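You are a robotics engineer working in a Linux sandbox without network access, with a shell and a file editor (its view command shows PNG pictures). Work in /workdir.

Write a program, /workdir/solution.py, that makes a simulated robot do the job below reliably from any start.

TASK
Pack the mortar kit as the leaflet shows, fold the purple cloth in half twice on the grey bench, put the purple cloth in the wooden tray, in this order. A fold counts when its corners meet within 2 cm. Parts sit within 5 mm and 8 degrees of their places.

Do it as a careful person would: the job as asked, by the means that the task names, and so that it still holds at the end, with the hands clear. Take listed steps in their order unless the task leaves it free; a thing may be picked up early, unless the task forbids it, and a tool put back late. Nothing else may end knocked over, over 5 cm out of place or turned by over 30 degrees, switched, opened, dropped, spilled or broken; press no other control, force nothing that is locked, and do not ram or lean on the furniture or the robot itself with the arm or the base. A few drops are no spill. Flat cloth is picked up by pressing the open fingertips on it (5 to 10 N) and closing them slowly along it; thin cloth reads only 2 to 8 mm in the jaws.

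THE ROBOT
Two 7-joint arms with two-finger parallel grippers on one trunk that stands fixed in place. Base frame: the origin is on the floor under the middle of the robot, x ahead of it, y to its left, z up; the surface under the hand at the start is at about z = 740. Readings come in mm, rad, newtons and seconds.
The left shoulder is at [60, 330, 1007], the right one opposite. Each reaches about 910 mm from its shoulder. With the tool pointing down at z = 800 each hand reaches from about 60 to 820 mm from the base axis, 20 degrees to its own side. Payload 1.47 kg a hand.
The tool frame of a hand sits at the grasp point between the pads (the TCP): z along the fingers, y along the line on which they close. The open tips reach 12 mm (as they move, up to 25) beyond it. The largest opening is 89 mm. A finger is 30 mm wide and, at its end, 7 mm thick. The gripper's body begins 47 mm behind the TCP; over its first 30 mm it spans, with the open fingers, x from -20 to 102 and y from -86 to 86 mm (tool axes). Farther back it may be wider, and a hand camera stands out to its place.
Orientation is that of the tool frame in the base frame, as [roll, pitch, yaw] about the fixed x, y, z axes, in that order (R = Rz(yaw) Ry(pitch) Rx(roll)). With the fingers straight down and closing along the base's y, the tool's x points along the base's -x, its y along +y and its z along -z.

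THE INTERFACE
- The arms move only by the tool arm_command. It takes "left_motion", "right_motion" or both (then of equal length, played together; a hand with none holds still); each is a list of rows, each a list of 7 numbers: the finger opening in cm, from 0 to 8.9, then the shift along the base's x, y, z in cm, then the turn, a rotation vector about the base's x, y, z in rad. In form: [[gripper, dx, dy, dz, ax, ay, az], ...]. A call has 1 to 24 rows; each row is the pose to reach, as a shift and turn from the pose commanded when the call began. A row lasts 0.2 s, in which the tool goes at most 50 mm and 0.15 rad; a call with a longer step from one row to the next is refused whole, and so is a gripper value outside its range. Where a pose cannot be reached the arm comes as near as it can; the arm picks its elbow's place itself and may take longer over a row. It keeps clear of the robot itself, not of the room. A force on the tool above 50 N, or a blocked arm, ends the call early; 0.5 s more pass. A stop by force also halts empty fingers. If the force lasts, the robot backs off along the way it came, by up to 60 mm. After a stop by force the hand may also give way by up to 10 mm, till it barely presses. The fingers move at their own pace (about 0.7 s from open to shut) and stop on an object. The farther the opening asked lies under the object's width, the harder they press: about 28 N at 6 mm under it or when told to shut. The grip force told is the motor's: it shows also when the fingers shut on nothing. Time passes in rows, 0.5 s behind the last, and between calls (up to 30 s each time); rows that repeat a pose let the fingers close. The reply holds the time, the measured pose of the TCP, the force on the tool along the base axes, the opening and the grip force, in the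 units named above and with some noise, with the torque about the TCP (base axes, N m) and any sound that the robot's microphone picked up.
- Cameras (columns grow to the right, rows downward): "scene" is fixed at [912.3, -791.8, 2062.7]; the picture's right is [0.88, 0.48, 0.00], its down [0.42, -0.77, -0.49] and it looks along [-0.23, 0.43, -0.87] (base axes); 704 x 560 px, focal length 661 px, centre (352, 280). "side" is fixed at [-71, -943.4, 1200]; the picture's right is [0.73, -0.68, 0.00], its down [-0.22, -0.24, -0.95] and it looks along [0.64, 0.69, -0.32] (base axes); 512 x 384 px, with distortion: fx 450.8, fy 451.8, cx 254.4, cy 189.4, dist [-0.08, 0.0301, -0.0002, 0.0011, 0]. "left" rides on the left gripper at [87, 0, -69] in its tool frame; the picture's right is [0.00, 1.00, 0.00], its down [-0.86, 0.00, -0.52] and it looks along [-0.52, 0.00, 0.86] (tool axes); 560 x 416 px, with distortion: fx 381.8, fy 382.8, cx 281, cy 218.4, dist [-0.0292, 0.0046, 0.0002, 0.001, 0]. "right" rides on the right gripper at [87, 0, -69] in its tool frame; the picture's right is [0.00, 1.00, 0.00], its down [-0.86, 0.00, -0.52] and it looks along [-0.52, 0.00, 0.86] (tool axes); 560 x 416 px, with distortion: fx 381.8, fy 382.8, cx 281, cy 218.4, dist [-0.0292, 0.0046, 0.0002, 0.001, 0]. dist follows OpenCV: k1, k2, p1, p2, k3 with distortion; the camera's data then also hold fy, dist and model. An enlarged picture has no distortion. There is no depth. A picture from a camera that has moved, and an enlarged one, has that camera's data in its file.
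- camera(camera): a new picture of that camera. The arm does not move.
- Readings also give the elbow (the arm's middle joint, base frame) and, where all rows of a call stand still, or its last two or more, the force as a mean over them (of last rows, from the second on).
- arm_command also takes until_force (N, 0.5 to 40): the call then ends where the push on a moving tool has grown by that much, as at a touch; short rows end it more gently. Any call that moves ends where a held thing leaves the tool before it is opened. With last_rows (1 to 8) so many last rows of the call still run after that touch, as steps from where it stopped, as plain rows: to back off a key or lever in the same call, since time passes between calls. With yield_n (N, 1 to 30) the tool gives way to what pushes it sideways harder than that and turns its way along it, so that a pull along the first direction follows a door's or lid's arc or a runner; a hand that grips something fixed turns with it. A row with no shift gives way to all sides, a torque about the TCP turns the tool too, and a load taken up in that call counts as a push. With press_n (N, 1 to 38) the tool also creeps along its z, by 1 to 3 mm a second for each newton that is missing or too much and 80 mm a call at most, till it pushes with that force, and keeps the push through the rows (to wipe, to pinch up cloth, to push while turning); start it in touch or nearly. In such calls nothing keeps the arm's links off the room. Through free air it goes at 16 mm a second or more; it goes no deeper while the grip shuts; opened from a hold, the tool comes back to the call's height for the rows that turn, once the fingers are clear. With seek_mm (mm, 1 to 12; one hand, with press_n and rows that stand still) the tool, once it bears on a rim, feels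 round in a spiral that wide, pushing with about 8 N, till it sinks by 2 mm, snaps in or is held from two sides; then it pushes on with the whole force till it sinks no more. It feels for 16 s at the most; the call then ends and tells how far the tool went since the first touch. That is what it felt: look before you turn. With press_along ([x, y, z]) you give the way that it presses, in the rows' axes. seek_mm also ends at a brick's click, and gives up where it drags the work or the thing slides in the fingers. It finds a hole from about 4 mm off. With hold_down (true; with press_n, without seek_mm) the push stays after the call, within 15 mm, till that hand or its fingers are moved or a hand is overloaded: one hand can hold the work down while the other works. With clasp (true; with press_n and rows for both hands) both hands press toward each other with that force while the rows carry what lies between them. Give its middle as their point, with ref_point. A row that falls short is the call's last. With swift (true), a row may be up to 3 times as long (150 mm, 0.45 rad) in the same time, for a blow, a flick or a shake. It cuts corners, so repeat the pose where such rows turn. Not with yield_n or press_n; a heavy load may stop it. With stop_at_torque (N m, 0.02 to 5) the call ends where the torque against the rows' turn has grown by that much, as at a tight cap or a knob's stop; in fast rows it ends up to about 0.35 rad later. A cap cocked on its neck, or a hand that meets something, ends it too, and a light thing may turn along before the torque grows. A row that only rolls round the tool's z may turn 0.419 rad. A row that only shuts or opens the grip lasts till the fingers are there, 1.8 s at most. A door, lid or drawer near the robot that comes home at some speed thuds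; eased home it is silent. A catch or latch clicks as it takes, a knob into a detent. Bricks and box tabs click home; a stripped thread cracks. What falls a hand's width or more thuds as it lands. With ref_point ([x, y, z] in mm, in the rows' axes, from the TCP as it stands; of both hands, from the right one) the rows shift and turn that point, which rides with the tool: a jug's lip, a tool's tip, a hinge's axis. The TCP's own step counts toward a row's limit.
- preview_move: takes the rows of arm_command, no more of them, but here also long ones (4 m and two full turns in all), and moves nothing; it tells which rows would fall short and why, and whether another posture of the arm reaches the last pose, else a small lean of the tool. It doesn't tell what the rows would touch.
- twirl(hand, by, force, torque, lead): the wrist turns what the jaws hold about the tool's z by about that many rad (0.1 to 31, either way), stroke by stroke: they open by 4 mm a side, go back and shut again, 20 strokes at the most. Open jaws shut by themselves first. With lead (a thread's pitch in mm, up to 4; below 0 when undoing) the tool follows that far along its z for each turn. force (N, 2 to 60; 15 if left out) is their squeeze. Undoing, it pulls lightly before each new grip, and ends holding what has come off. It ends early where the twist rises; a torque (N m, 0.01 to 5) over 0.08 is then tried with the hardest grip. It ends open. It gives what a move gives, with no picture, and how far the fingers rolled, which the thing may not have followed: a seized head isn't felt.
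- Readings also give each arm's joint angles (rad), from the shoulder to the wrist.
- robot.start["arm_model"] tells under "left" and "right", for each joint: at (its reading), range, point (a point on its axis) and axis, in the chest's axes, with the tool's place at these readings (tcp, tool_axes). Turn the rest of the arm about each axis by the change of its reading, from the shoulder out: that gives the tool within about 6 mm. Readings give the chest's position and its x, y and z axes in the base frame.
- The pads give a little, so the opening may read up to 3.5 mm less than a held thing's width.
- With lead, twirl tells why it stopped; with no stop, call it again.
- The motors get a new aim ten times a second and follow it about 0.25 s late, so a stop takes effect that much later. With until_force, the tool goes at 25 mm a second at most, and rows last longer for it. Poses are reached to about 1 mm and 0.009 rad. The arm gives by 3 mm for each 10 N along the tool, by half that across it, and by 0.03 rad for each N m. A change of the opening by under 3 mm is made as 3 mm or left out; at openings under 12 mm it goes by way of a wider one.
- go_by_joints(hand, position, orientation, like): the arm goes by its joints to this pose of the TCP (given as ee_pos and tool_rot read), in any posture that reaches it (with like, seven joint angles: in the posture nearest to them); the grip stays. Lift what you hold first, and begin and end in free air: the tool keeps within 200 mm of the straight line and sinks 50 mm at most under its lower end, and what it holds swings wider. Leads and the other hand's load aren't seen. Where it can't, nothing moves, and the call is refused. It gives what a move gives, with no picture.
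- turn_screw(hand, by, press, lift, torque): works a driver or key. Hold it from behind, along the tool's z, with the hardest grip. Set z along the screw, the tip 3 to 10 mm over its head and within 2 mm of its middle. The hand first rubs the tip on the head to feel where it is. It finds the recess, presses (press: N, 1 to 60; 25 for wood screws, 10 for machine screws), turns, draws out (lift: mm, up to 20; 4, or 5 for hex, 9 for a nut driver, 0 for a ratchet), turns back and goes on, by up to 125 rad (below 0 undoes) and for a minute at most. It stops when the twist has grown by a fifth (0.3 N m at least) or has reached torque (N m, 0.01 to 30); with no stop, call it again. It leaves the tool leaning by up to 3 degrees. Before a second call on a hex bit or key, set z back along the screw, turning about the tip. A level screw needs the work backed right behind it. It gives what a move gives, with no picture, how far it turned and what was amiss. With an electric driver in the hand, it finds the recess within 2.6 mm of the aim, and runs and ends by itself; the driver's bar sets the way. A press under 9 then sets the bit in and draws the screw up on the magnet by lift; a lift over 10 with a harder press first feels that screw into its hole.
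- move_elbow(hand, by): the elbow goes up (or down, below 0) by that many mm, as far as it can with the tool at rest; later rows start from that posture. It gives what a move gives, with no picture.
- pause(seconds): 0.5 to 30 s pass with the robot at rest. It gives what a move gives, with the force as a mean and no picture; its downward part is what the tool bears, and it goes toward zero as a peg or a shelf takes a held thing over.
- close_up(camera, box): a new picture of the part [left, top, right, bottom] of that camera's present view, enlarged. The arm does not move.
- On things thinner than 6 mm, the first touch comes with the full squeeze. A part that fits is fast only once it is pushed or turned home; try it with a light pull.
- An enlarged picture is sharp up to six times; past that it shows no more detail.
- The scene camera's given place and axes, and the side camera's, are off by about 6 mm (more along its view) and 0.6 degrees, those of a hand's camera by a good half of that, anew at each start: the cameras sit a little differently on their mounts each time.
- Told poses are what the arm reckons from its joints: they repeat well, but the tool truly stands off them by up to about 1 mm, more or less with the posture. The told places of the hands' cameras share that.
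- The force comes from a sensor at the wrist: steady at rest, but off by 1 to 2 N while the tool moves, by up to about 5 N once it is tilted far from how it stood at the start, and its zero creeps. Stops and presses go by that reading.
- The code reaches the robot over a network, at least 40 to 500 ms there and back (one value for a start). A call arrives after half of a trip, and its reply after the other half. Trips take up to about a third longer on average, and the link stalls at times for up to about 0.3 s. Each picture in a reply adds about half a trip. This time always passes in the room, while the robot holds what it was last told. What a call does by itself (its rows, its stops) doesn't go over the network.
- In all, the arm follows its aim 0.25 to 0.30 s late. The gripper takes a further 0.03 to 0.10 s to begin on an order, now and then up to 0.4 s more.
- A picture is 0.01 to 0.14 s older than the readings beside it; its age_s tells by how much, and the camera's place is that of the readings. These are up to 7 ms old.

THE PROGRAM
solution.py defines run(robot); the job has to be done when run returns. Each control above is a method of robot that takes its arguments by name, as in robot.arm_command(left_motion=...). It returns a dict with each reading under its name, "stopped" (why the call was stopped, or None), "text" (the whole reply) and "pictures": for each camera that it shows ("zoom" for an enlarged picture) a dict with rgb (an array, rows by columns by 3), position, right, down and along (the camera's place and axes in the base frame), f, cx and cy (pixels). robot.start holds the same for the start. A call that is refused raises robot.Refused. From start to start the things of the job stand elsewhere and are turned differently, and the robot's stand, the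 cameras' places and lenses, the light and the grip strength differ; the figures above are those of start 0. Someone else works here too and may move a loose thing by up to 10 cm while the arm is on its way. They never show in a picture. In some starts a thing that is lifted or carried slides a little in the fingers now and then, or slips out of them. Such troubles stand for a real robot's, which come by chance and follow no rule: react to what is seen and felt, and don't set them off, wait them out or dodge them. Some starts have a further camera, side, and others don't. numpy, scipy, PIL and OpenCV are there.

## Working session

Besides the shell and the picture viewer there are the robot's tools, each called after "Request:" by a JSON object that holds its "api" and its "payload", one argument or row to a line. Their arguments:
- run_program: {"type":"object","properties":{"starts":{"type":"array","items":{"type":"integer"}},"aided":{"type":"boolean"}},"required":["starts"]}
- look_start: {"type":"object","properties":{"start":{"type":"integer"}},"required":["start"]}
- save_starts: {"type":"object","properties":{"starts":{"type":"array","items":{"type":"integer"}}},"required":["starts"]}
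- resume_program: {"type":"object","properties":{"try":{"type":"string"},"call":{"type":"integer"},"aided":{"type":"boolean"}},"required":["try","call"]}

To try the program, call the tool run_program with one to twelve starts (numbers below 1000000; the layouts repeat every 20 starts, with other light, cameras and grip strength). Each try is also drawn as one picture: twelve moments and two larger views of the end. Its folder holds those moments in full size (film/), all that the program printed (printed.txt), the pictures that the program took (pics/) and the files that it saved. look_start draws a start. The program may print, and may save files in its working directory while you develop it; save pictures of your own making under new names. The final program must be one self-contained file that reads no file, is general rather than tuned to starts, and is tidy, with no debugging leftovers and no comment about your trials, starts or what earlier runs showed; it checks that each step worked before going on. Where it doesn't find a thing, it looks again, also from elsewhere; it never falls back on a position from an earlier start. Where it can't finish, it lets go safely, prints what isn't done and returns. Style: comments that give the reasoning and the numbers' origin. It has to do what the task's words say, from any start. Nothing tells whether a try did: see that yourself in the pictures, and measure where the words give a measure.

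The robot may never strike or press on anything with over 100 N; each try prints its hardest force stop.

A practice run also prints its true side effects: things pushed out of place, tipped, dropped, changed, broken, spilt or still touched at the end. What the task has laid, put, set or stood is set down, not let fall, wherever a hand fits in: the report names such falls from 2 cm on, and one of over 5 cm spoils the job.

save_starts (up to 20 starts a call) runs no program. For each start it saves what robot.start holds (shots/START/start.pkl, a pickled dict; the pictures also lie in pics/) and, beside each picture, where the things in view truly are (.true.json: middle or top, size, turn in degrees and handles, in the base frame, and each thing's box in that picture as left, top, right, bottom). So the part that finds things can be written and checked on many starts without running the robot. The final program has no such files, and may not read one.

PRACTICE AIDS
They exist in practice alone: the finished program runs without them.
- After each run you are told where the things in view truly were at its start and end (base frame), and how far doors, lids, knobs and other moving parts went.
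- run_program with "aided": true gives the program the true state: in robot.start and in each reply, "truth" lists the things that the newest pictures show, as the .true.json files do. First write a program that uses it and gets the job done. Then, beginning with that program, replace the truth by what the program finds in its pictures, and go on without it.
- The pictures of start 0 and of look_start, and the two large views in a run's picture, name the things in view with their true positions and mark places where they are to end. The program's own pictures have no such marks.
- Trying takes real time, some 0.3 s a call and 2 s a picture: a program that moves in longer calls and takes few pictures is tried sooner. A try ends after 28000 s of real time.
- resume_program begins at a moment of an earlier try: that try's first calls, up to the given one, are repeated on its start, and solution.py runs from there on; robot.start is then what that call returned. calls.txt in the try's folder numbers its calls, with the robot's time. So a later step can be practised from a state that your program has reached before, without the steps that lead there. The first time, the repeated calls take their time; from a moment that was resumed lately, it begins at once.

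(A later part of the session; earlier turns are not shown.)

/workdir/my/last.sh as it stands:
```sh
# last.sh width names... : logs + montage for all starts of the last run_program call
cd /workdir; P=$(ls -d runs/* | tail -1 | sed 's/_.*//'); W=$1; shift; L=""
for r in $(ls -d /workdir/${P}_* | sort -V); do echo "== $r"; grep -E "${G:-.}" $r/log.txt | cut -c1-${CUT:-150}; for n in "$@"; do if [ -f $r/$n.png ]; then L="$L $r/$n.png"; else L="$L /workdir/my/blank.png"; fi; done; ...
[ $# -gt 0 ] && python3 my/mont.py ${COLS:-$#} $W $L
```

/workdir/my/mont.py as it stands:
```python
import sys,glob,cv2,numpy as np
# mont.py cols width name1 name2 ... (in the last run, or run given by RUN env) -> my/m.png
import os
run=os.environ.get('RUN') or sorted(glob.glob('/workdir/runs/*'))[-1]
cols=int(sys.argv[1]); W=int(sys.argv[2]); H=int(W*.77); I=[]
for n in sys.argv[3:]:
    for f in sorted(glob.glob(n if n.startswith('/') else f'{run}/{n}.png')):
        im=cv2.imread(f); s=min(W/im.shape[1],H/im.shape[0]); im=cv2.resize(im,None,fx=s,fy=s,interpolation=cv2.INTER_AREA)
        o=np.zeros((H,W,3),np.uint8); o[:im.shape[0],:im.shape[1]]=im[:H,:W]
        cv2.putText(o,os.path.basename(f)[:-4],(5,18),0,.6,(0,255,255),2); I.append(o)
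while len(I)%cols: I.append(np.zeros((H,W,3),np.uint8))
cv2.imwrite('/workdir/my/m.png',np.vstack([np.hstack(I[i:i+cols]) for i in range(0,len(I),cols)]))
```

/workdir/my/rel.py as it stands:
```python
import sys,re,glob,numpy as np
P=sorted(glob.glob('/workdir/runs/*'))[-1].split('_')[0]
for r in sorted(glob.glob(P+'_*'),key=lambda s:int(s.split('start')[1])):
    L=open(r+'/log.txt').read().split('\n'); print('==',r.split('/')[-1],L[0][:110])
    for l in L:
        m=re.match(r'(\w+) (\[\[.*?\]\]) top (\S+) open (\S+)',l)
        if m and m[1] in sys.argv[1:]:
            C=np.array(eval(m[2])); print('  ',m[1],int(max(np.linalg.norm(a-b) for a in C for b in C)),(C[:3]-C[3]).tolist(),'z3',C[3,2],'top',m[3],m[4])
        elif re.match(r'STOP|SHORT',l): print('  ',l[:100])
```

Request:
{"api": "run_program", "payload": {
  "starts": [0,1,3,15,16,8,19,5,10,2,4,7],
  "aided": true
}}

```text
start 0: the program ran to its end; ended at 100 s after 47 calls; force stops 0; side effects: none; picture: runs/019_start0/film.png
truly, at the start (base frame, mm): brass mortar middle [434.0, 241.0, 762.0], turned 142.0 degrees; cup sieve middle [331.0, 285.0, 754.0], turned 136.0 degrees; knobbed cover middle [491.0, 108.0, 754.0], turned -13.0 degrees; brass pestle middle [478.0, 424.0, 751.0], turned -36.0 degrees; small brush middle [374.0, 84.0, 747.0], turned -93.0 degrees; powder scoop middle [374.0, -205.0, 748.0], turned -124.0 degrees; purple cloth middle [616.0, -169.0, 741.0], its own corners [[457.0, -345.0, 741.0], [739.0, -363.0, 741.0], [767.0, 0.0, 741.0], [484.0, 17.0, 741.0]], 100% lying open; grey bench top [670.0, -150.0, 740.0], turned -90.0 degrees; wipe tray top [593.0, -495.0, 745.0], turned -97.0 degrees; wooden tray middle [593.0, -495.0, 755.0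], turned -97.0 degrees; kit board middle [637.0, 178.0, 754.0], turned -90.0 degrees
truly, at the end (base frame, mm): brass mortar middle [434.0, 241.0, 762.0], turned 142.0 degrees; cup sieve middle [331.0, 285.0, 754.0], turned 136.0 degrees; knobbed cover middle [491.0, 108.0, 754.0], turned -13.0 degrees; brass pestle middle [478.0, 424.0, 751.0], turned -36.0 degrees; small brush middle [374.0, 84.0, 747.0], turned -93.0 degrees; powder scoop middle [374.0, -205.0, 748.0], turned -124.0 degrees; purple cloth middle [585.0, -493.0, 751.0], its own corners [[663.0, -445.0, 756.0], [647.0, -426.0, 753.0], [640.0, -394.0, 773.0], [638.0, -394.0, 768.0]], 30% lying open; grey bench top [670.0, -150.0, 740.0], turned -90.0 degrees; wipe tray top [593.0, -495.0, 745.0], turned -97.0 degrees; wooden tray middle [593.0, -495.0, 755.0], turned -97.0 degrees; kit board middle [637.0, 178.0, 754.0], turned -90.0 degrees

start 1: the program ran to its end; ended at 106 s after 47 calls; force stops 0; side effects: none; picture: runs/019_start1/film.png
truly, at the start (base frame, mm): brass mortar middle [526.0, 528.0, 762.0], turned -14.0 degrees; cup sieve middle [450.0, 276.0, 754.0], turned 8.0 degrees; knobbed cover middle [378.0, 105.0, 754.0], turned 73.0 degrees; brass pestle middle [371.0, 436.0, 751.0], turned -60.0 degrees; small brush middle [315.0, 214.0, 747.0], turned 116.0 degrees; powder scoop middle [346.0, -62.0, 748.0], turned -166.0 degrees; purple cloth middle [565.0, -69.0, 741.0], its own corners [[407.0, -245.0, 741.0], [689.0, -263.0, 741.0], [717.0, 100.0, 741.0], [434.0, 117.0, 741.0]], 100% lying open; grey bench top [620.0, -50.0, 740.0], turned -90.0 degrees; wipe tray top [612.0, -449.0, 745.0], turned -116.0 degrees; wooden tray middle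 [612.0, -449.0, 755.0], turned -116.0 degrees; kit board middle [587.0, 278.0, 754.0], turned -90.0 degrees
truly, at the end (base frame, mm): brass mortar middle [526.0, 528.0, 762.0], turned -14.0 degrees; cup sieve middle [450.0, 276.0, 754.0], turned 8.0 degrees; knobbed cover middle [378.0, 105.0, 754.0], turned 73.0 degrees; brass pestle middle [371.0, 436.0, 751.0], turned -60.0 degrees; small brush middle [315.0, 214.0, 747.0], turned 116.0 degrees; powder scoop middle [346.0, -62.0, 748.0], turned -166.0 degrees; purple cloth middle [613.0, -445.0, 751.0], its own corners [[715.0, -407.0, 755.0], [704.0, -391.0, 754.0], [706.0, -387.0, 748.0], [704.0, -388.0, 746.0]], 27% lying open; grey bench top [620.0, -50.0, 740.0], turned -90.0 degrees; wipe tray top [612.0, -449.0, 745.0], turned -116.0 degrees; wooden tray middle [612.0, -449.0, 755.0], turned -116.0 degrees; kit board middle [587.0, 278.0, 754.0], turned -90.0 degrees

start 3: the program ran to its end; ended at 112 s after 47 calls; force stops 0; side effects: none; picture: runs/019_start3/film.png
truly, at the start (base frame, mm): brass mortar middle [375.0, 322.0, 762.0], turned 92.0 degrees; cup sieve middle [344.0, 179.0, 754.0], turned 82.0 degrees; knobbed cover middle [440.0, 198.0, 754.0], turned 95.0 degrees; brass pestle middle [414.0, 492.0, 751.0], turned 23.0 degrees; small brush middle [299.0, 288.0, 747.0], turned -96.0 degrees; powder scoop middle [352.0, -54.0, 748.0], turned 166.0 degrees; purple cloth middle [565.0, -69.0, 741.0], its own corners [[406.0, -246.0, 741.0], [689.0, -263.0, 741.0], [717.0, 99.0, 741.0], [434.0, 117.0, 741.0]], 100% lying open; grey bench top [620.0, -50.0, 740.0], turned -90.0 degrees; wipe tray top [592.0, -436.0, 745.0], turned -105.0 degrees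; kit board middle [587.0, 278.0, 754.0], turned -90.0 degrees
truly, at the end (base frame, mm): brass mortar middle [375.0, 322.0, 762.0], turned 92.0 degrees; cup sieve middle [344.0, 179.0, 754.0], turned 82.0 degrees; knobbed cover middle [440.0, 198.0, 754.0], turned 95.0 degrees; brass pestle middle [414.0, 492.0, 751.0], turned 23.0 degrees; small brush middle [299.0, 288.0, 747.0], turned -96.0 degrees; powder scoop middle [352.0, -54.0, 748.0], turned 166.0 degrees; purple cloth middle [584.0, -453.0, 751.0], its own corners [[673.0, -398.0, 756.0], [659.0, -377.0, 754.0], [659.0, -372.0, 748.0], [656.0, -375.0, 746.0]], 27% lying open; grey bench top [620.0, -50.0, 740.0], turned -90.0 degrees; wipe tray top [592.0, -436.0, 745.0], turned -105.0 degrees; wooden tray middle [592.0, -436.0, 755.0], turned -105.0 degrees; kit board middle [587.0, 278.0, 754.0], turned -90.0 degrees; kit leaflet middle [813.0, 338.0, 873.0], turned -90.0 degrees

start 15: the program ran to its end; ended at 107 s after 47 calls; force stops 0; side effects: none; picture: runs/019_start15/film.png
truly, at the start (base frame, mm): brass mortar middle [337.0, 468.0, 762.0], turned -6.0 degrees; cup sieve middle [515.0, 455.0, 754.0], turned 116.0 degrees; knobbed cover middle [415.0, 151.0, 754.0], turned 178.0 degrees; brass pestle middle [416.0, 332.0, 751.0], turned 128.0 degrees; small brush middle [305.0, 149.0, 747.0], turned 94.0 degrees; powder scoop middle [379.0, 33.0, 748.0], turned 115.0 degrees; purple cloth middle [564.0, -79.0, 741.0], its own corners [[403.0, -253.0, 741.0], [685.0, -274.0, 741.0], [718.0, 87.0, 741.0], [436.0, 108.0, 741.0]], 100% lying open; grey bench top [620.0, -50.0, 740.0], turned -90.0 degrees; wipe tray top [545.0, -454.0, 745.0], turned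 -119.0 degrees; kit board middle [587.0, 278.0, 754.0], turned -90.0 degrees; wooden tray middle [545.0, -454.0, 755.0], turned -119.0 degrees
truly, at the end (base frame, mm): brass mortar middle [337.0, 468.0, 762.0], turned -6.0 degrees; cup sieve middle [515.0, 455.0, 754.0], turned 116.0 degrees; knobbed cover middle [415.0, 151.0, 754.0], turned 178.0 degrees; brass pestle middle [416.0, 332.0, 751.0], turned 128.0 degrees; small brush middle [305.0, 149.0, 747.0], turned 94.0 degrees; powder scoop middle [379.0, 33.0, 748.0], turned 115.0 degrees; purple cloth middle [554.0, -457.0, 751.0], its own corners [[660.0, -473.0, 750.0], [658.0, -456.0, 750.0], [662.0, -412.0, 747.0], [656.0, -406.0, 746.0]], 29% lying open; grey bench top [620.0, -50.0, 740.0], turned -90.0 degrees; wipe tray top [545.0, -454.0, 745.0], turned -119.0 degrees; wooden tray middle [545.0, -454.0, 755.0], turned -119.0 degrees; kit board middle [587.0, 278.0, 754.0], turned -90.0 degrees

start 16: the program ran to its end; ended at 99 s after 47 calls; force stops 0; side effects: none; picture: runs/019_start16/film.png
truly, at the start (base frame, mm): brass mortar middle [458.0, 472.0, 762.0], turned -68.0 degrees; cup sieve middle [437.0, 280.0, 754.0], turned 90.0 degrees; knobbed cover middle [346.0, 174.0, 754.0], turned 167.0 degrees; brass pestle middle [378.0, 336.0, 751.0], turned 83.0 degrees; small brush middle [292.0, 335.0, 747.0], turned 119.0 degrees; powder scoop middle [369.0, 0.0, 748.0], turned -2.0 degrees; purple cloth middle [578.0, -48.0, 741.0], its own corners [[411.0, -216.0, 741.0], [692.0, -248.0, 741.0], [738.0, 113.0, 741.0], [457.0, 144.0, 741.0]], 100% lying open; grey bench top [620.0, -50.0, 740.0], turned -90.0 degrees; wipe tray top [618.0, -420.0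, 745.0], turned -105.0 degrees; kit board middle [587.0, 278.0, 754.0], turned -90.0 degrees; kit leaflet middle [803.0, 382.0, 873.0], turned -86.0 degrees; wooden tray middle [618.0, -420.0, 755.0], turned -105.0 degrees
truly, at the end (base frame, mm): brass mortar middle [458.0, 472.0, 762.0], turned -68.0 degrees; cup sieve middle [437.0, 280.0, 754.0], turned 90.0 degrees; knobbed cover middle [346.0, 174.0, 754.0], turned 167.0 degrees; brass pestle middle [378.0, 336.0, 751.0], turned 83.0 degrees; small brush middle [292.0, 335.0, 747.0], turned 119.0 degrees; powder scoop middle [369.0, 0.0, 748.0], turned -2.0 degrees; purple cloth middle [614.0, -404.0, 753.0], its own corners [[712.0, -379.0, 749.0], [687.0, -343.0, 753.0], [681.0, -332.0, 778.0], [680.0, -330.0, 774.0]], 28% lying open; grey bench top [620.0, -50.0, 740.0], turned -90.0 degrees; wipe tray top [617.0, -423.0, 745.0], turned -105.0 degrees; wooden tray middle [617.0, -423.0, 755.0], turned -105.0 degrees; kit board middle [587.0, 278.0, 754.0], turned -90.0 degrees; kit leaflet middle [803.0, 382.0, 873.0], turned -86.0 degrees

start 8: the program ran to its end; ended at 108 s after 47 calls; force stops 0; side effects: none; picture: runs/019_start8/film.png
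truly, at the start (base frame, mm): brass mortar middle [469.0, 489.0, 762.0], turned 50.0 degrees; cup sieve middle [410.0, 322.0, 754.0], turned 80.0 degrees; knobbed cover middle [425.0, 239.0, 754.0], turned 88.0 degrees; brass pestle middle [389.0, 463.0, 751.0], turned -92.0 degrees; small brush middle [337.0, 242.0, 747.0], turned 85.0 degrees; powder scoop middle [335.0, 117.0, 748.0], turned -145.0 degrees; purple cloth middle [578.0, -1.0, 741.0], its own corners [[412.0, -170.0, 741.0], [693.0, -200.0, 741.0], [738.0, 160.0, 741.0], [456.0, 191.0, 741.0]], 100% lying open; grey bench top [620.0, 0.0, 740.0], turned -90.0 degrees; wipe tray top [612.0, -380.0, 745.0], turned -97.0 degrees; kit board middle [587.0, 328.0, 754.0], turned -90.0 degrees
truly, at the end (base frame, mm): brass mortar middle [469.0, 489.0, 762.0], turned 50.0 degrees; cup sieve middle [410.0, 322.0, 754.0], turned 80.0 degrees; knobbed cover middle [425.0, 239.0, 754.0], turned 88.0 degrees; brass pestle middle [389.0, 463.0, 751.0], turned -92.0 degrees; small brush middle [337.0, 242.0, 747.0], turned 85.0 degrees; powder scoop middle [335.0, 117.0, 748.0], turned -145.0 degrees; purple cloth middle [633.0, -384.0, 752.0], its own corners [[698.0, -321.0, 757.0], [696.0, -318.0, 752.0], [697.0, -284.0, 764.0], [694.0, -284.0, 757.0]], 28% lying open; grey bench top [620.0, 0.0, 740.0], turned -90.0 degrees; wipe tray top [612.0, -380.0, 745.0], turned -97.0 degrees; wooden tray middle [612.0, -380.0, 755.0], turned -97.0 degrees; kit board middle [587.0, 328.0, 754.0], turned -90.0 degrees

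start 19: the program crashed; ended at 102 s after 42 calls; force stops 0; side effects: wipe cloth is still touched; picture: runs/019_start19/film.png
truly, at the start (base frame, mm): brass mortar middle [446.0, 418.0, 762.0], turned 20.0 degrees; cup sieve middle [393.0, 317.0, 754.0], turned 90.0 degrees; knobbed cover middle [434.0, 240.0, 754.0], turned 85.0 degrees; brass pestle middle [363.0, 476.0, 751.0], turned -90.0 degrees; small brush middle [313.0, 196.0, 747.0], turned -64.0 degrees; powder scoop middle [342.0, -1.0, 748.0], turned -173.0 degrees; purple cloth middle [567.0, -1.0, 741.0], its own corners [[399.0, -168.0, 741.0], [680.0, -201.0, 741.0], [728.0, 159.0, 741.0], [446.0, 191.0, 741.0]], 100% lying open; grey bench top [620.0, 0.0, 740.0], turned -90.0 degrees; wipe tray top [531.0, -381.0, 745.0], turned -115.0 degrees; kit board middle [587.0, 328.0, 754.0], turned -90.0 degrees; wooden tray middle [531.0, -381.0, 755.0], turned -115.0 degrees
truly, at the end (base frame, mm): brass mortar middle [446.0, 418.0, 762.0], turned 20.0 degrees; cup sieve middle [393.0, 317.0, 754.0], turned 90.0 degrees; knobbed cover middle [434.0, 240.0, 754.0], turned 85.0 degrees; brass pestle middle [363.0, 476.0, 751.0], turned -90.0 degrees; small brush middle [313.0, 196.0, 747.0], turned -64.0 degrees; powder scoop middle [342.0, -1.0, 748.0], turned -173.0 degrees; purple cloth middle [484.0, -466.0, 830.0], its own corners [[545.0, -505.0, 930.0], [550.0, -499.0, 928.0], [544.0, -462.0, 902.0], [501.0, -471.0, 759.0]], 12% lying open; grey bench top [620.0, 0.0, 740.0], turned -90.0 degrees; wipe tray top [531.0, -381.0, 745.0], turned -115.0 degrees; wooden tray middle [531.0, -381.0, 755.0], turned -115.0 degrees; kit board middle [587.0, 328.0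, 754.0], turned -90.0 degrees
Traceback (most recent call last):
  File "solution.py", line 301, in run
    K=C.mean(0); K+=ey*(max(C@ey)-K@ey); hang(g,K-ex*d['at'],ey,tray,d)
                                         ~~~~^^^^^^^^^^^^^^^^^^^^^^^^^^
  File "solution.py", line 280, in hang
    g.path({h:[row(*q) for q in poly([(100,L+18),(70,L-20),(e,14)])]}); g.corners('v3',h)
                                ~~~~^^^^^^^^^^^^^^^^^^^^^^^^^^^^^^^
  File "solution.py", line 189, in poly
    a,b=np.array(a,float),np.array(b,float); n=int(max(np.linalg.norm((b-a)[:2])/step,abs(b[2]-a[2])/6))+1
                                                                                          ~^^^
IndexError: index 2 is out of bounds for axis 0 with size 2

start 5: the program crashed; ended at 110 s after 42 calls; force stops 0; side effects: wipe cloth is still touched; picture: runs/019_start5/film.png
truly, at the start (base frame, mm): brass mortar middle [502.0, 554.0, 762.0], turned 138.0 degrees; cup sieve middle [370.0, 390.0, 754.0], turned 82.0 degrees; knobbed cover middle [381.0, 518.0, 754.0], turned -54.0 degrees; brass pestle middle [275.0, 330.0, 751.0], turned -92.0 degrees; small brush middle [412.0, 248.0, 747.0], turned -106.0 degrees; powder scoop middle [337.0, 135.0, 748.0], turned 90.0 degrees; purple cloth middle [591.0, 18.0, 741.0], its own corners [[435.0, -160.0, 741.0], [718.0, -174.0, 741.0], [741.0, 189.0, 741.0], [458.0, 202.0, 741.0]], 100% lying open; grey bench top [620.0, 0.0, 740.0], turned -90.0 degrees; wipe tray top [550.0, -375.0, 745.0], turned -71.0 degrees; kit board middle [587.0, 328.0, 754.0], turned -90.0 degrees; kit leaflet middle [804.0, 410.0, 873.0], turned -85.0 degrees; wooden tray middle [550.0, -375.0, 755.0], turned -71.0 degrees
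truly, at the end (base frame, mm): brass mortar middle [502.0, 554.0, 762.0], turned 138.0 degrees; cup sieve middle [370.0, 390.0, 754.0], turned 82.0 degrees; knobbed cover middle [381.0, 518.0, 754.0], turned -54.0 degrees; brass pestle middle [275.0, 330.0, 751.0], turned -92.0 degrees; small brush middle [412.0, 248.0, 747.0], turned -106.0 degrees; powder scoop middle [337.0, 135.0, 748.0], turned 90.0 degrees; purple cloth middle [574.0, -469.0, 822.0], its own corners [[650.0, -474.0, 916.0], [618.0, -427.0, 881.0], [622.0, -427.0, 879.0], [586.0, -449.0, 748.0]], 14% lying open; grey bench top [620.0, 0.0, 740.0], turned -90.0 degrees; wipe tray top [550.0, -375.0, 745.0], turned -71.0 degrees; wooden tray middle [550.0, -375.0, 755.0], turned -71.0 degrees; kit board middle [590.0, 334.0, 754.0], turned -92.0 degrees; kit leaflet middle [804.0, 410.0, 873.0], turned -85.0 degrees
Traceback (most recent call last):
  File "solution.py", line 301, in run
    K=C.mean(0); K+=ey*(max(C@ey)-K@ey); hang(g,K-ex*d['at'],ey,tray,d)
                                         ~~~~^^^^^^^^^^^^^^^^^^^^^^^^^^
  File "solution.py", line 280, in hang
    g.path({h:[row(*q) for q in poly([(100,L+18),(70,L-20),(e,14)])]}); g.corners('v3',h)
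                                ~~~~^^^^^^^^^^^^^^^^^^^^^^^^^^^^^^^
  File "solution.py", line 189, in poly
    a,b=np.array(a,float),np.array(b,float); n=int(max(np.linalg.norm((b-a)[:2])/step,abs(b[2]-a[2])/6))+1
                                                                                          ~^^^
IndexError: index 2 is out of bounds for axis 0 with size 2

start 10: the program crashed; ended at 95 s after 41 calls; force stops 0; side effects: wipe cloth is still touched; picture: runs/019_start10/film.png
truly, at the start (base frame, mm): brass mortar middle [491.0, 503.0, 762.0], turned 29.0 degrees; cup sieve middle [357.0, 312.0, 754.0], turned -93.0 degrees; knobbed cover middle [399.0, 228.0, 754.0], turned 104.0 degrees; brass pestle middle [344.0, 501.0, 751.0], turned -179.0 degrees; small brush middle [277.0, 216.0, 747.0], turned -86.0 degrees; powder scoop middle [311.0, 83.0, 748.0], turned 82.0 degrees; purple cloth middle [524.0, -45.0, 741.0], its own corners [[366.0, -222.0, 741.0], [649.0, -238.0, 741.0], [675.0, 124.0, 741.0], [393.0, 140.0, 741.0]], 100% lying open; grey bench top [570.0, -50.0, 740.0], turned -90.0 degrees; wipe tray top [448.0, -408.0, 745.0], turned -102.0 degrees; kit board middle [537.0, 278.0, 754.0], turned -90.0 degrees; wooden tray middle [448.0, -408.0, 755.0], turned -102.0 degrees
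truly, at the end (base frame, mm): brass mortar middle [491.0, 503.0, 762.0], turned 29.0 degrees; cup sieve middle [357.0, 312.0, 754.0], turned -93.0 degrees; knobbed cover middle [399.0, 228.0, 754.0], turned 104.0 degrees; brass pestle middle [344.0, 501.0, 751.0], turned -179.0 degrees; small brush middle [277.0, 216.0, 747.0], turned -86.0 degrees; powder scoop middle [311.0, 83.0, 748.0], turned 82.0 degrees; purple cloth middle [406.0, -495.0, 826.0], its own corners [[468.0, -525.0, 926.0], [476.0, -512.0, 915.0], [461.0, -499.0, 888.0], [451.0, -490.0, 748.0]], 13% lying open; grey bench top [570.0, -50.0, 740.0], turned -90.0 degrees; wipe tray top [448.0, -408.0, 745.0], turned -102.0 degrees; wooden tray middle [448.0, -408.0, 755.0], turned -102.0 degrees; kit board middle [537.0, 278.0, 754.0], turned -90.0 degrees
Traceback (most recent call last):
  File "solution.py", line 301, in run
    K=C.mean(0); K+=ey*(max(C@ey)-K@ey); hang(g,K-ex*d['at'],ey,tray,d)
                                         ~~~~^^^^^^^^^^^^^^^^^^^^^^^^^^
  File "solution.py", line 280, in hang
    g.path({h:[row(*q) for q in poly([(100,L+18),(70,L-20),(e,14)])]}); g.corners('v3',h)
                                ~~~~^^^^^^^^^^^^^^^^^^^^^^^^^^^^^^^
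  File "solution.py", line 189, in poly
    a,b=np.array(a,float),np.array(b,float); n=int(max(np.linalg.norm((b-a)[:2])/step,abs(b[2]-a[2])/6))+1
                                                                                          ~^^^
IndexError: index 2 is out of bounds for axis 0 with size 2

start 2: the program crashed; ended at 101 s after 41 calls; force stops 0; side effects: wipe cloth is still touched; picture: runs/019_start2/film.png
truly, at the start (base frame, mm): brass mortar middle [296.0, 172.0, 762.0], turned 19.0 degrees; cup sieve middle [429.0, 230.0, 754.0], turned 85.0 degrees; knobbed cover middle [347.0, -221.0, 754.0], turned 115.0 degrees; brass pestle middle [515.0, 376.0, 751.0], turned -141.0 degrees; small brush middle [414.0, 101.0, 747.0], turned 119.0 degrees; powder scoop middle [347.0, -5.0, 748.0], turned -15.0 degrees; purple cloth middle [588.0, -151.0, 741.0], its own corners [[432.0, -329.0, 741.0], [714.0, -343.0, 741.0], [738.0, 19.0, 741.0], [455.0, 33.0, 741.0]], 100% lying open; grey bench top [620.0, -150.0, 740.0], turned -90.0 degrees; wipe tray top [535.0, -525.0, 745.0], turned -110.0 degrees; wooden tray middle [535.0, -525.0, 755.0], turned -110.0 degrees; kit board middle [587.0, 178.0, 754.0], turned -90.0 degrees
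truly, at the end (base frame, mm): brass mortar middle [296.0, 172.0, 762.0], turned 19.0 degrees; cup sieve middle [429.0, 230.0, 754.0], turned 85.0 degrees; knobbed cover middle [347.0, -221.0, 754.0], turned 115.0 degrees; brass pestle middle [515.0, 376.0, 751.0], turned -141.0 degrees; small brush middle [414.0, 101.0, 747.0], turned 119.0 degrees; powder scoop middle [347.0, -5.0, 748.0], turned -15.0 degrees; purple cloth middle [483.0, -616.0, 839.0], its own corners [[540.0, -655.0, 925.0], [548.0, -638.0, 917.0], [551.0, -620.0, 900.0], [546.0, -617.0, 889.0]], 10% lying open; grey bench top [620.0, -150.0, 740.0], turned -90.0 degrees; wipe tray top [535.0, -525.0, 745.0], turned -110.0 degrees; wooden tray middle [535.0, -525.0, 755.0], turned -110.0 degrees; kit board middle [587.0, 178.0, 754.0], turned -90.0 degrees
Traceback (most recent call last):
  File "solution.py", line 301, in run
    K=C.mean(0); K+=ey*(max(C@ey)-K@ey); hang(g,K-ex*d['at'],ey,tray,d)
                                         ~~~~^^^^^^^^^^^^^^^^^^^^^^^^^^
  File "solution.py", line 280, in hang
    g.path({h:[row(*q) for q in poly([(100,L+18),(70,L-20),(e,14)])]}); g.corners('v3',h)
                                ~~~~^^^^^^^^^^^^^^^^^^^^^^^^^^^^^^^
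  File "solution.py", line 189, in poly
    a,b=np.array(a,float),np.array(b,float); n=int(max(np.linalg.norm((b-a)[:2])/step,abs(b[2]-a[2])/6))+1
                                                                                          ~^^^
IndexError: index 2 is out of bounds for axis 0 with size 2

start 4: the program crashed; ended at 98 s after 41 calls; force stops 0; side effects: wipe cloth is still touched; picture: runs/019_start4/film.png
truly, at the start (base frame, mm): brass mortar middle [533.0, 458.0, 762.0], turned 109.0 degrees; cup sieve middle [337.0, 235.0, 754.0], turned -91.0 degrees; knobbed cover middle [378.0, 127.0, 754.0], turned -105.0 degrees; brass pestle middle [368.0, 399.0, 751.0], turned 16.0 degrees; small brush middle [279.0, 122.0, 747.0], turned 77.0 degrees; powder scoop middle [337.0, -7.0, 748.0], turned 92.0 degrees; purple cloth middle [531.0, -132.0, 741.0], its own corners [[360.0, -297.0, 741.0], [640.0, -333.0, 741.0], [694.0, 25.0, 741.0], [413.0, 63.0, 741.0]], 100% lying open; grey bench top [570.0, -100.0, 740.0], turned -90.0 degrees; wipe tray top [475.0, -450.0, 745.0], turned -80.0 degrees; kit board middle [537.0, 228.0, 754.0], turned -90.0 degrees; wooden tray middle [475.0, -450.0, 755.0], turned -80.0 degrees
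truly, at the end (base frame, mm): brass mortar middle [533.0, 458.0, 762.0], turned 109.0 degrees; cup sieve middle [337.0, 235.0, 754.0], turned -91.0 degrees; knobbed cover middle [378.0, 127.0, 754.0], turned -105.0 degrees; brass pestle middle [368.0, 399.0, 751.0], turned 16.0 degrees; small brush middle [279.0, 122.0, 747.0], turned 77.0 degrees; powder scoop middle [337.0, -7.0, 748.0], turned 92.0 degrees; purple cloth middle [483.0, -541.0, 817.0], its own corners [[531.0, -536.0, 924.0], [539.0, -517.0, 877.0], [541.0, -534.0, 864.0], [522.0, -457.0, 756.0]], 16% lying open; grey bench top [570.0, -100.0, 740.0], turned -90.0 degrees; wipe tray top [475.0, -450.0, 745.0], turned -80.0 degrees; wooden tray middle [475.0, -450.0, 755.0], turned -80.0 degrees; kit board middle [537.0, 228.0, 754.0], turned -90.0 degrees
Traceback (most recent call last):
  File "solution.py", line 301, in run
    K=C.mean(0); K+=ey*(max(C@ey)-K@ey); hang(g,K-ex*d['at'],ey,tray,d)
                                         ~~~~^^^^^^^^^^^^^^^^^^^^^^^^^^
  File "solution.py", line 280, in hang
    g.path({h:[row(*q) for q in poly([(100,L+18),(70,L-20),(e,14)])]}); g.corners('v3',h)
                                ~~~~^^^^^^^^^^^^^^^^^^^^^^^^^^^^^^^
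  File "solution.py", line 189, in poly
    a,b=np.array(a,float),np.array(b,float); n=int(max(np.linalg.norm((b-a)[:2])/step,abs(b[2]-a[2])/6))+1
                                                                                          ~^^^
IndexError: index 2 is out of bounds for axis 0 with size 2

start 7: the program crashed; ended at 100 s after 41 calls; force stops 0; side effects: wipe cloth is still touched; picture: runs/019_start7/film.png
truly, at the start (base frame, mm): brass mortar middle [309.0, 228.0, 762.0], turned 92.0 degrees; cup sieve middle [442.0, 260.0, 754.0], turned 84.0 degrees; knobbed cover middle [431.0, 102.0, 754.0], turned -87.0 degrees; brass pestle middle [436.0, 386.0, 751.0], turned 132.0 degrees; small brush middle [330.0, 129.0, 747.0], turned 37.0 degrees; powder scoop middle [330.0, -78.0, 748.0], turned 135.0 degrees; purple cloth middle [565.0, -119.0, 741.0], its own corners [[407.0, -295.0, 741.0], [689.0, -313.0, 741.0], [717.0, 50.0, 741.0], [434.0, 67.0, 741.0]], 100% lying open; grey bench top [620.0, -100.0, 740.0], turned -90.0 degrees; wipe tray top [501.0, -491.0, 745.0], turned -64.0 degrees; kit board middle [587.0, 228.0, 754.0], turned -90.0 degrees; wooden tray middle [501.0, -491.0, 755.0], turned -64.0 degrees
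truly, at the end (base frame, mm): brass mortar middle [309.0, 228.0, 762.0], turned 92.0 degrees; cup sieve middle [442.0, 260.0, 754.0], turned 84.0 degrees; knobbed cover middle [431.0, 102.0, 754.0], turned -87.0 degrees; brass pestle middle [436.0, 386.0, 751.0], turned 132.0 degrees; small brush middle [330.0, 129.0, 747.0], turned 37.0 degrees; powder scoop middle [330.0, -78.0, 748.0], turned 135.0 degrees; purple cloth middle [513.0, -546.0, 797.0], its own corners [[567.0, -570.0, 933.0], [564.0, -570.0, 923.0], [570.0, -421.0, 748.0], [570.0, -426.0, 746.0]], 28% lying open; grey bench top [620.0, -100.0, 740.0], turned -90.0 degrees; wipe tray top [501.0, -491.0, 745.0], turned -64.0 degrees; wooden tray middle [501.0, -491.0, 755.0], turned -64.0 degrees; kit board middle [587.0, 228.0, 754.0], turned -90.0 degrees
Traceback (most recent call last):
  File "solution.py", line 301, in run
    K=C.mean(0); K+=ey*(max(C@ey)-K@ey); hang(g,K-ex*d['at'],ey,tray,d)
                                         ~~~~^^^^^^^^^^^^^^^^^^^^^^^^^^
  File "solution.py", line 280, in hang
    g.path({h:[row(*q) for q in poly([(100,L+18),(70,L-20),(e,14)])]}); g.corners('v3',h)
                                ~~~~^^^^^^^^^^^^^^^^^^^^^^^^^^^^^^^
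  File "solution.py", line 189, in poly
    a,b=np.array(a,float),np.array(b,float); n=int(max(np.linalg.norm((b-a)[:2])/step,abs(b[2]-a[2])/6))+1
                                                                                          ~^^^
IndexError: index 2 is out of bounds for axis 0 with size 2
```

```bash
cd /workdir && python3 my/rel.py r5 p3 r6 | cut -c1-110; G=pinched3 COLS=6 sh my/last.sh 330 r5 p3 | grep -v == | cut -c1-80
```

```text
== 019_start0 {}
   r5 11 [[-2, 0, 11], [1, 1, 5], [4, 5, 2]] z3 741 top 763.0 0.27
   p3 31 [[6, -25, 11], [-3, -9, 7], [4, 5, 2]] z3 741 top 779.0 0.25
   r6 58 [[25, -51, -12], [9, -32, -15], [2, 0, 5]] z3 768 top 780.0 0.3
== 019_start1 {'sh': 1}
   r5 14 [[-1, 10, 10], [3, 4, 3], [4, 4, 2]] z3 741 top 766.0 0.27
   p3 12 [[8, 2, 9], [3, 3, 6], [4, 4, 2]] z3 741 top 774.0 0.23
   r6 23 [[11, -19, 9], [0, -3, 8], [2, 1, 2]] z3 746 top 777.0 0.27
== 019_start2 {'mode': 'open', 'off': 8, 'sh': 1, 'W': 60, 'at': 50, 'F': 12}
   r5 11 [[0, 2, 11], [3, -1, 3], [4, 3, 2]] z3 741 top 763.0 0.27
   p3 56 [[1, -48, 29], [6, -35, 18], [6, -5, 8]] z3 754 top 785.0 0.23
== 019_start3 {'F': 18}
   r5 9 [[2, 1, 9], [2, 1, 6], [4, 4, 2]] z3 741 top 764.0 0.28
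   p3 14 [[8, -9, 8], [3, 0, 8], [5, 4, 2]] z3 741 top 775.0 0.23
   SHORT right [ 631. -291.  826.] [ 0.35  0.54 -0.32  1.79  0.2   0.86  0.19] t: 92.0 | left_ee_pos: [
   r6 30 [[17, -23, 10], [3, -2, 8], [3, 3, 2]] z3 746 top 774.0 0.27
== 019_start4 {'mode': 'open', 'off': -12, 'sh': 0, 'at': 50, 'F': 12}
   r5 18 [[-6, 0, 15], [7, 7, 4], [5, 6, 2]] z3 741 top 767.0 0.28
   p3 53 [[-12, -25, 46], [2, -6, 1], [1, -10, 2]] z3 741 top 787.0 0.24
== 019_start5 {'mode': 'open', 'off': 5, 'sh': 1, 'W': 54, 'at': 64}
   r5 13 [[1, 8, 11], [4, 2, 3], [4, 4, 2]] z3 741 top 765.0 0.26
   p3 54 [[3, -42, 35], [-8, -3, 7], [-5, -4, 3]] z3 741 top 782.0 0.25
== 019_start7 {'mode': 'open', 'off': 5, 'sh': 1, 'W': 50, 'at': 25, 'F': 8}
   r5 13 [[-2, 6, 12], [2, 3, 3], [3, 4, 2]] z3 741 top 765.0 0.27
   p3 53 [[0, -37, 38], [-3, -33, 31], [4, 3, 2]] z3 741 top 779.0 0.25
== 019_start8 {'at': 95}
   r5 13 [[-2, 5, 12], [1, 3, 3], [4, 4, 2]] z3 741 top 764.0 0.27
   p3 18 [[-5, -9, 11], [-3, -7, 6], [4, 4, 1]] z3 741 top 774.0 0.25
   r6 37 [[4, -37, 0], [2, -34, -5], [3, 0, 7]] z3 757 top 777.0 0.28
== 019_start10 {'mode': 'open', 'off': 5, 'sh': 1, 'W': 54, 'at': 40}
   r5 11 [[1, 6, 10], [3, 5, 6], [3, 4, 2]] z3 741 top 765.0 0.27
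   p3 50 [[4, -33, 38], [1, -17, 30], [-9, -13, 4]] z3 741 top 781.0 0.25
== 019_start15 {'W': 40, 'off': -8}
   r5 12 [[4, 7, 10], [2, 6, 6], [3, 4, 2]] z3 741 top 765.0 0.27
   p3 24 [[14, -17, 10], [5, -3, 8], [4, 3, 2]] z3 741 top 776.0 0.24
   r6 67 [[4, -67, 4], [2, -50, 4], [6, -6, 1]] z3 746 top 781.0 0.29
== 019_start16 {'sh': 1, 'F': 15, 'W': 54, 'off': -8}
   r5 12 [[8, 1, 9], [4, 1, 7], [5, 3, 2]] z3 741 top 764.0 0.27
   p3 17 [[12, -8, 10], [3, 1, 8], [4, 3, 2]] z3 741 top 784.0 0.22
   r6 63 [[32, -49, -25], [7, -13, -21], [1, -2, 4]] z3 774 top 782.0 0.28
== 019_start19 {'mode': 'open', 'off': 5, 'sh': 1, 'W': 46, 'at': 64, 'F': 6}
   r5 11 [[1, -1, 11], [3, 0, 5], [4, 4, 2]] z3 741 top 763.0 0.27
   p3 52 [[0, -42, 31], [0, -19, 32], [-3, -8, 3]] z3 741 top 774.0 0.25
[37] pinched3 r: p=[532, -131, 744] F=[0, -2, 8] w=7.6
[37] pinched3 r: p=[536, -6, 744] F=[-1, -2, 8] w=11.7
[37] pinched3 r: p=[558, -16, 745] F=[1, 4, 13] w=8.3
[37] pinched3 r: p=[538, -28, 744] F=[0, -2, 19] w=10.7
[37] pinched3 r: p=[571, 18, 744] F=[-1, -1, 12] w=6.0
[37] pinched3 r: p=[518, 161, 744] F=[0, 3, 8] w=8.2
[37] pinched3 r: p=[582, 20, 745] F=[0, 2, 9] w=7.2
[37] pinched3 r: p=[483, 47, 743] F=[0, -2, 8] w=9.3
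[37] pinched3 r: p=[568, 88, 746] F=[-1, 2, 10] w=7.5
[37] pinched3 r: p=[535, -46, 744] F=[0, -2, 8] w=6.5
[37] pinched3 r: p=[546, 19, 744] F=[0, -3, 16] w=9.7
[37] pinched3 r: p=[527, 147, 743] F=[0, 2, 6] w=4.7
```

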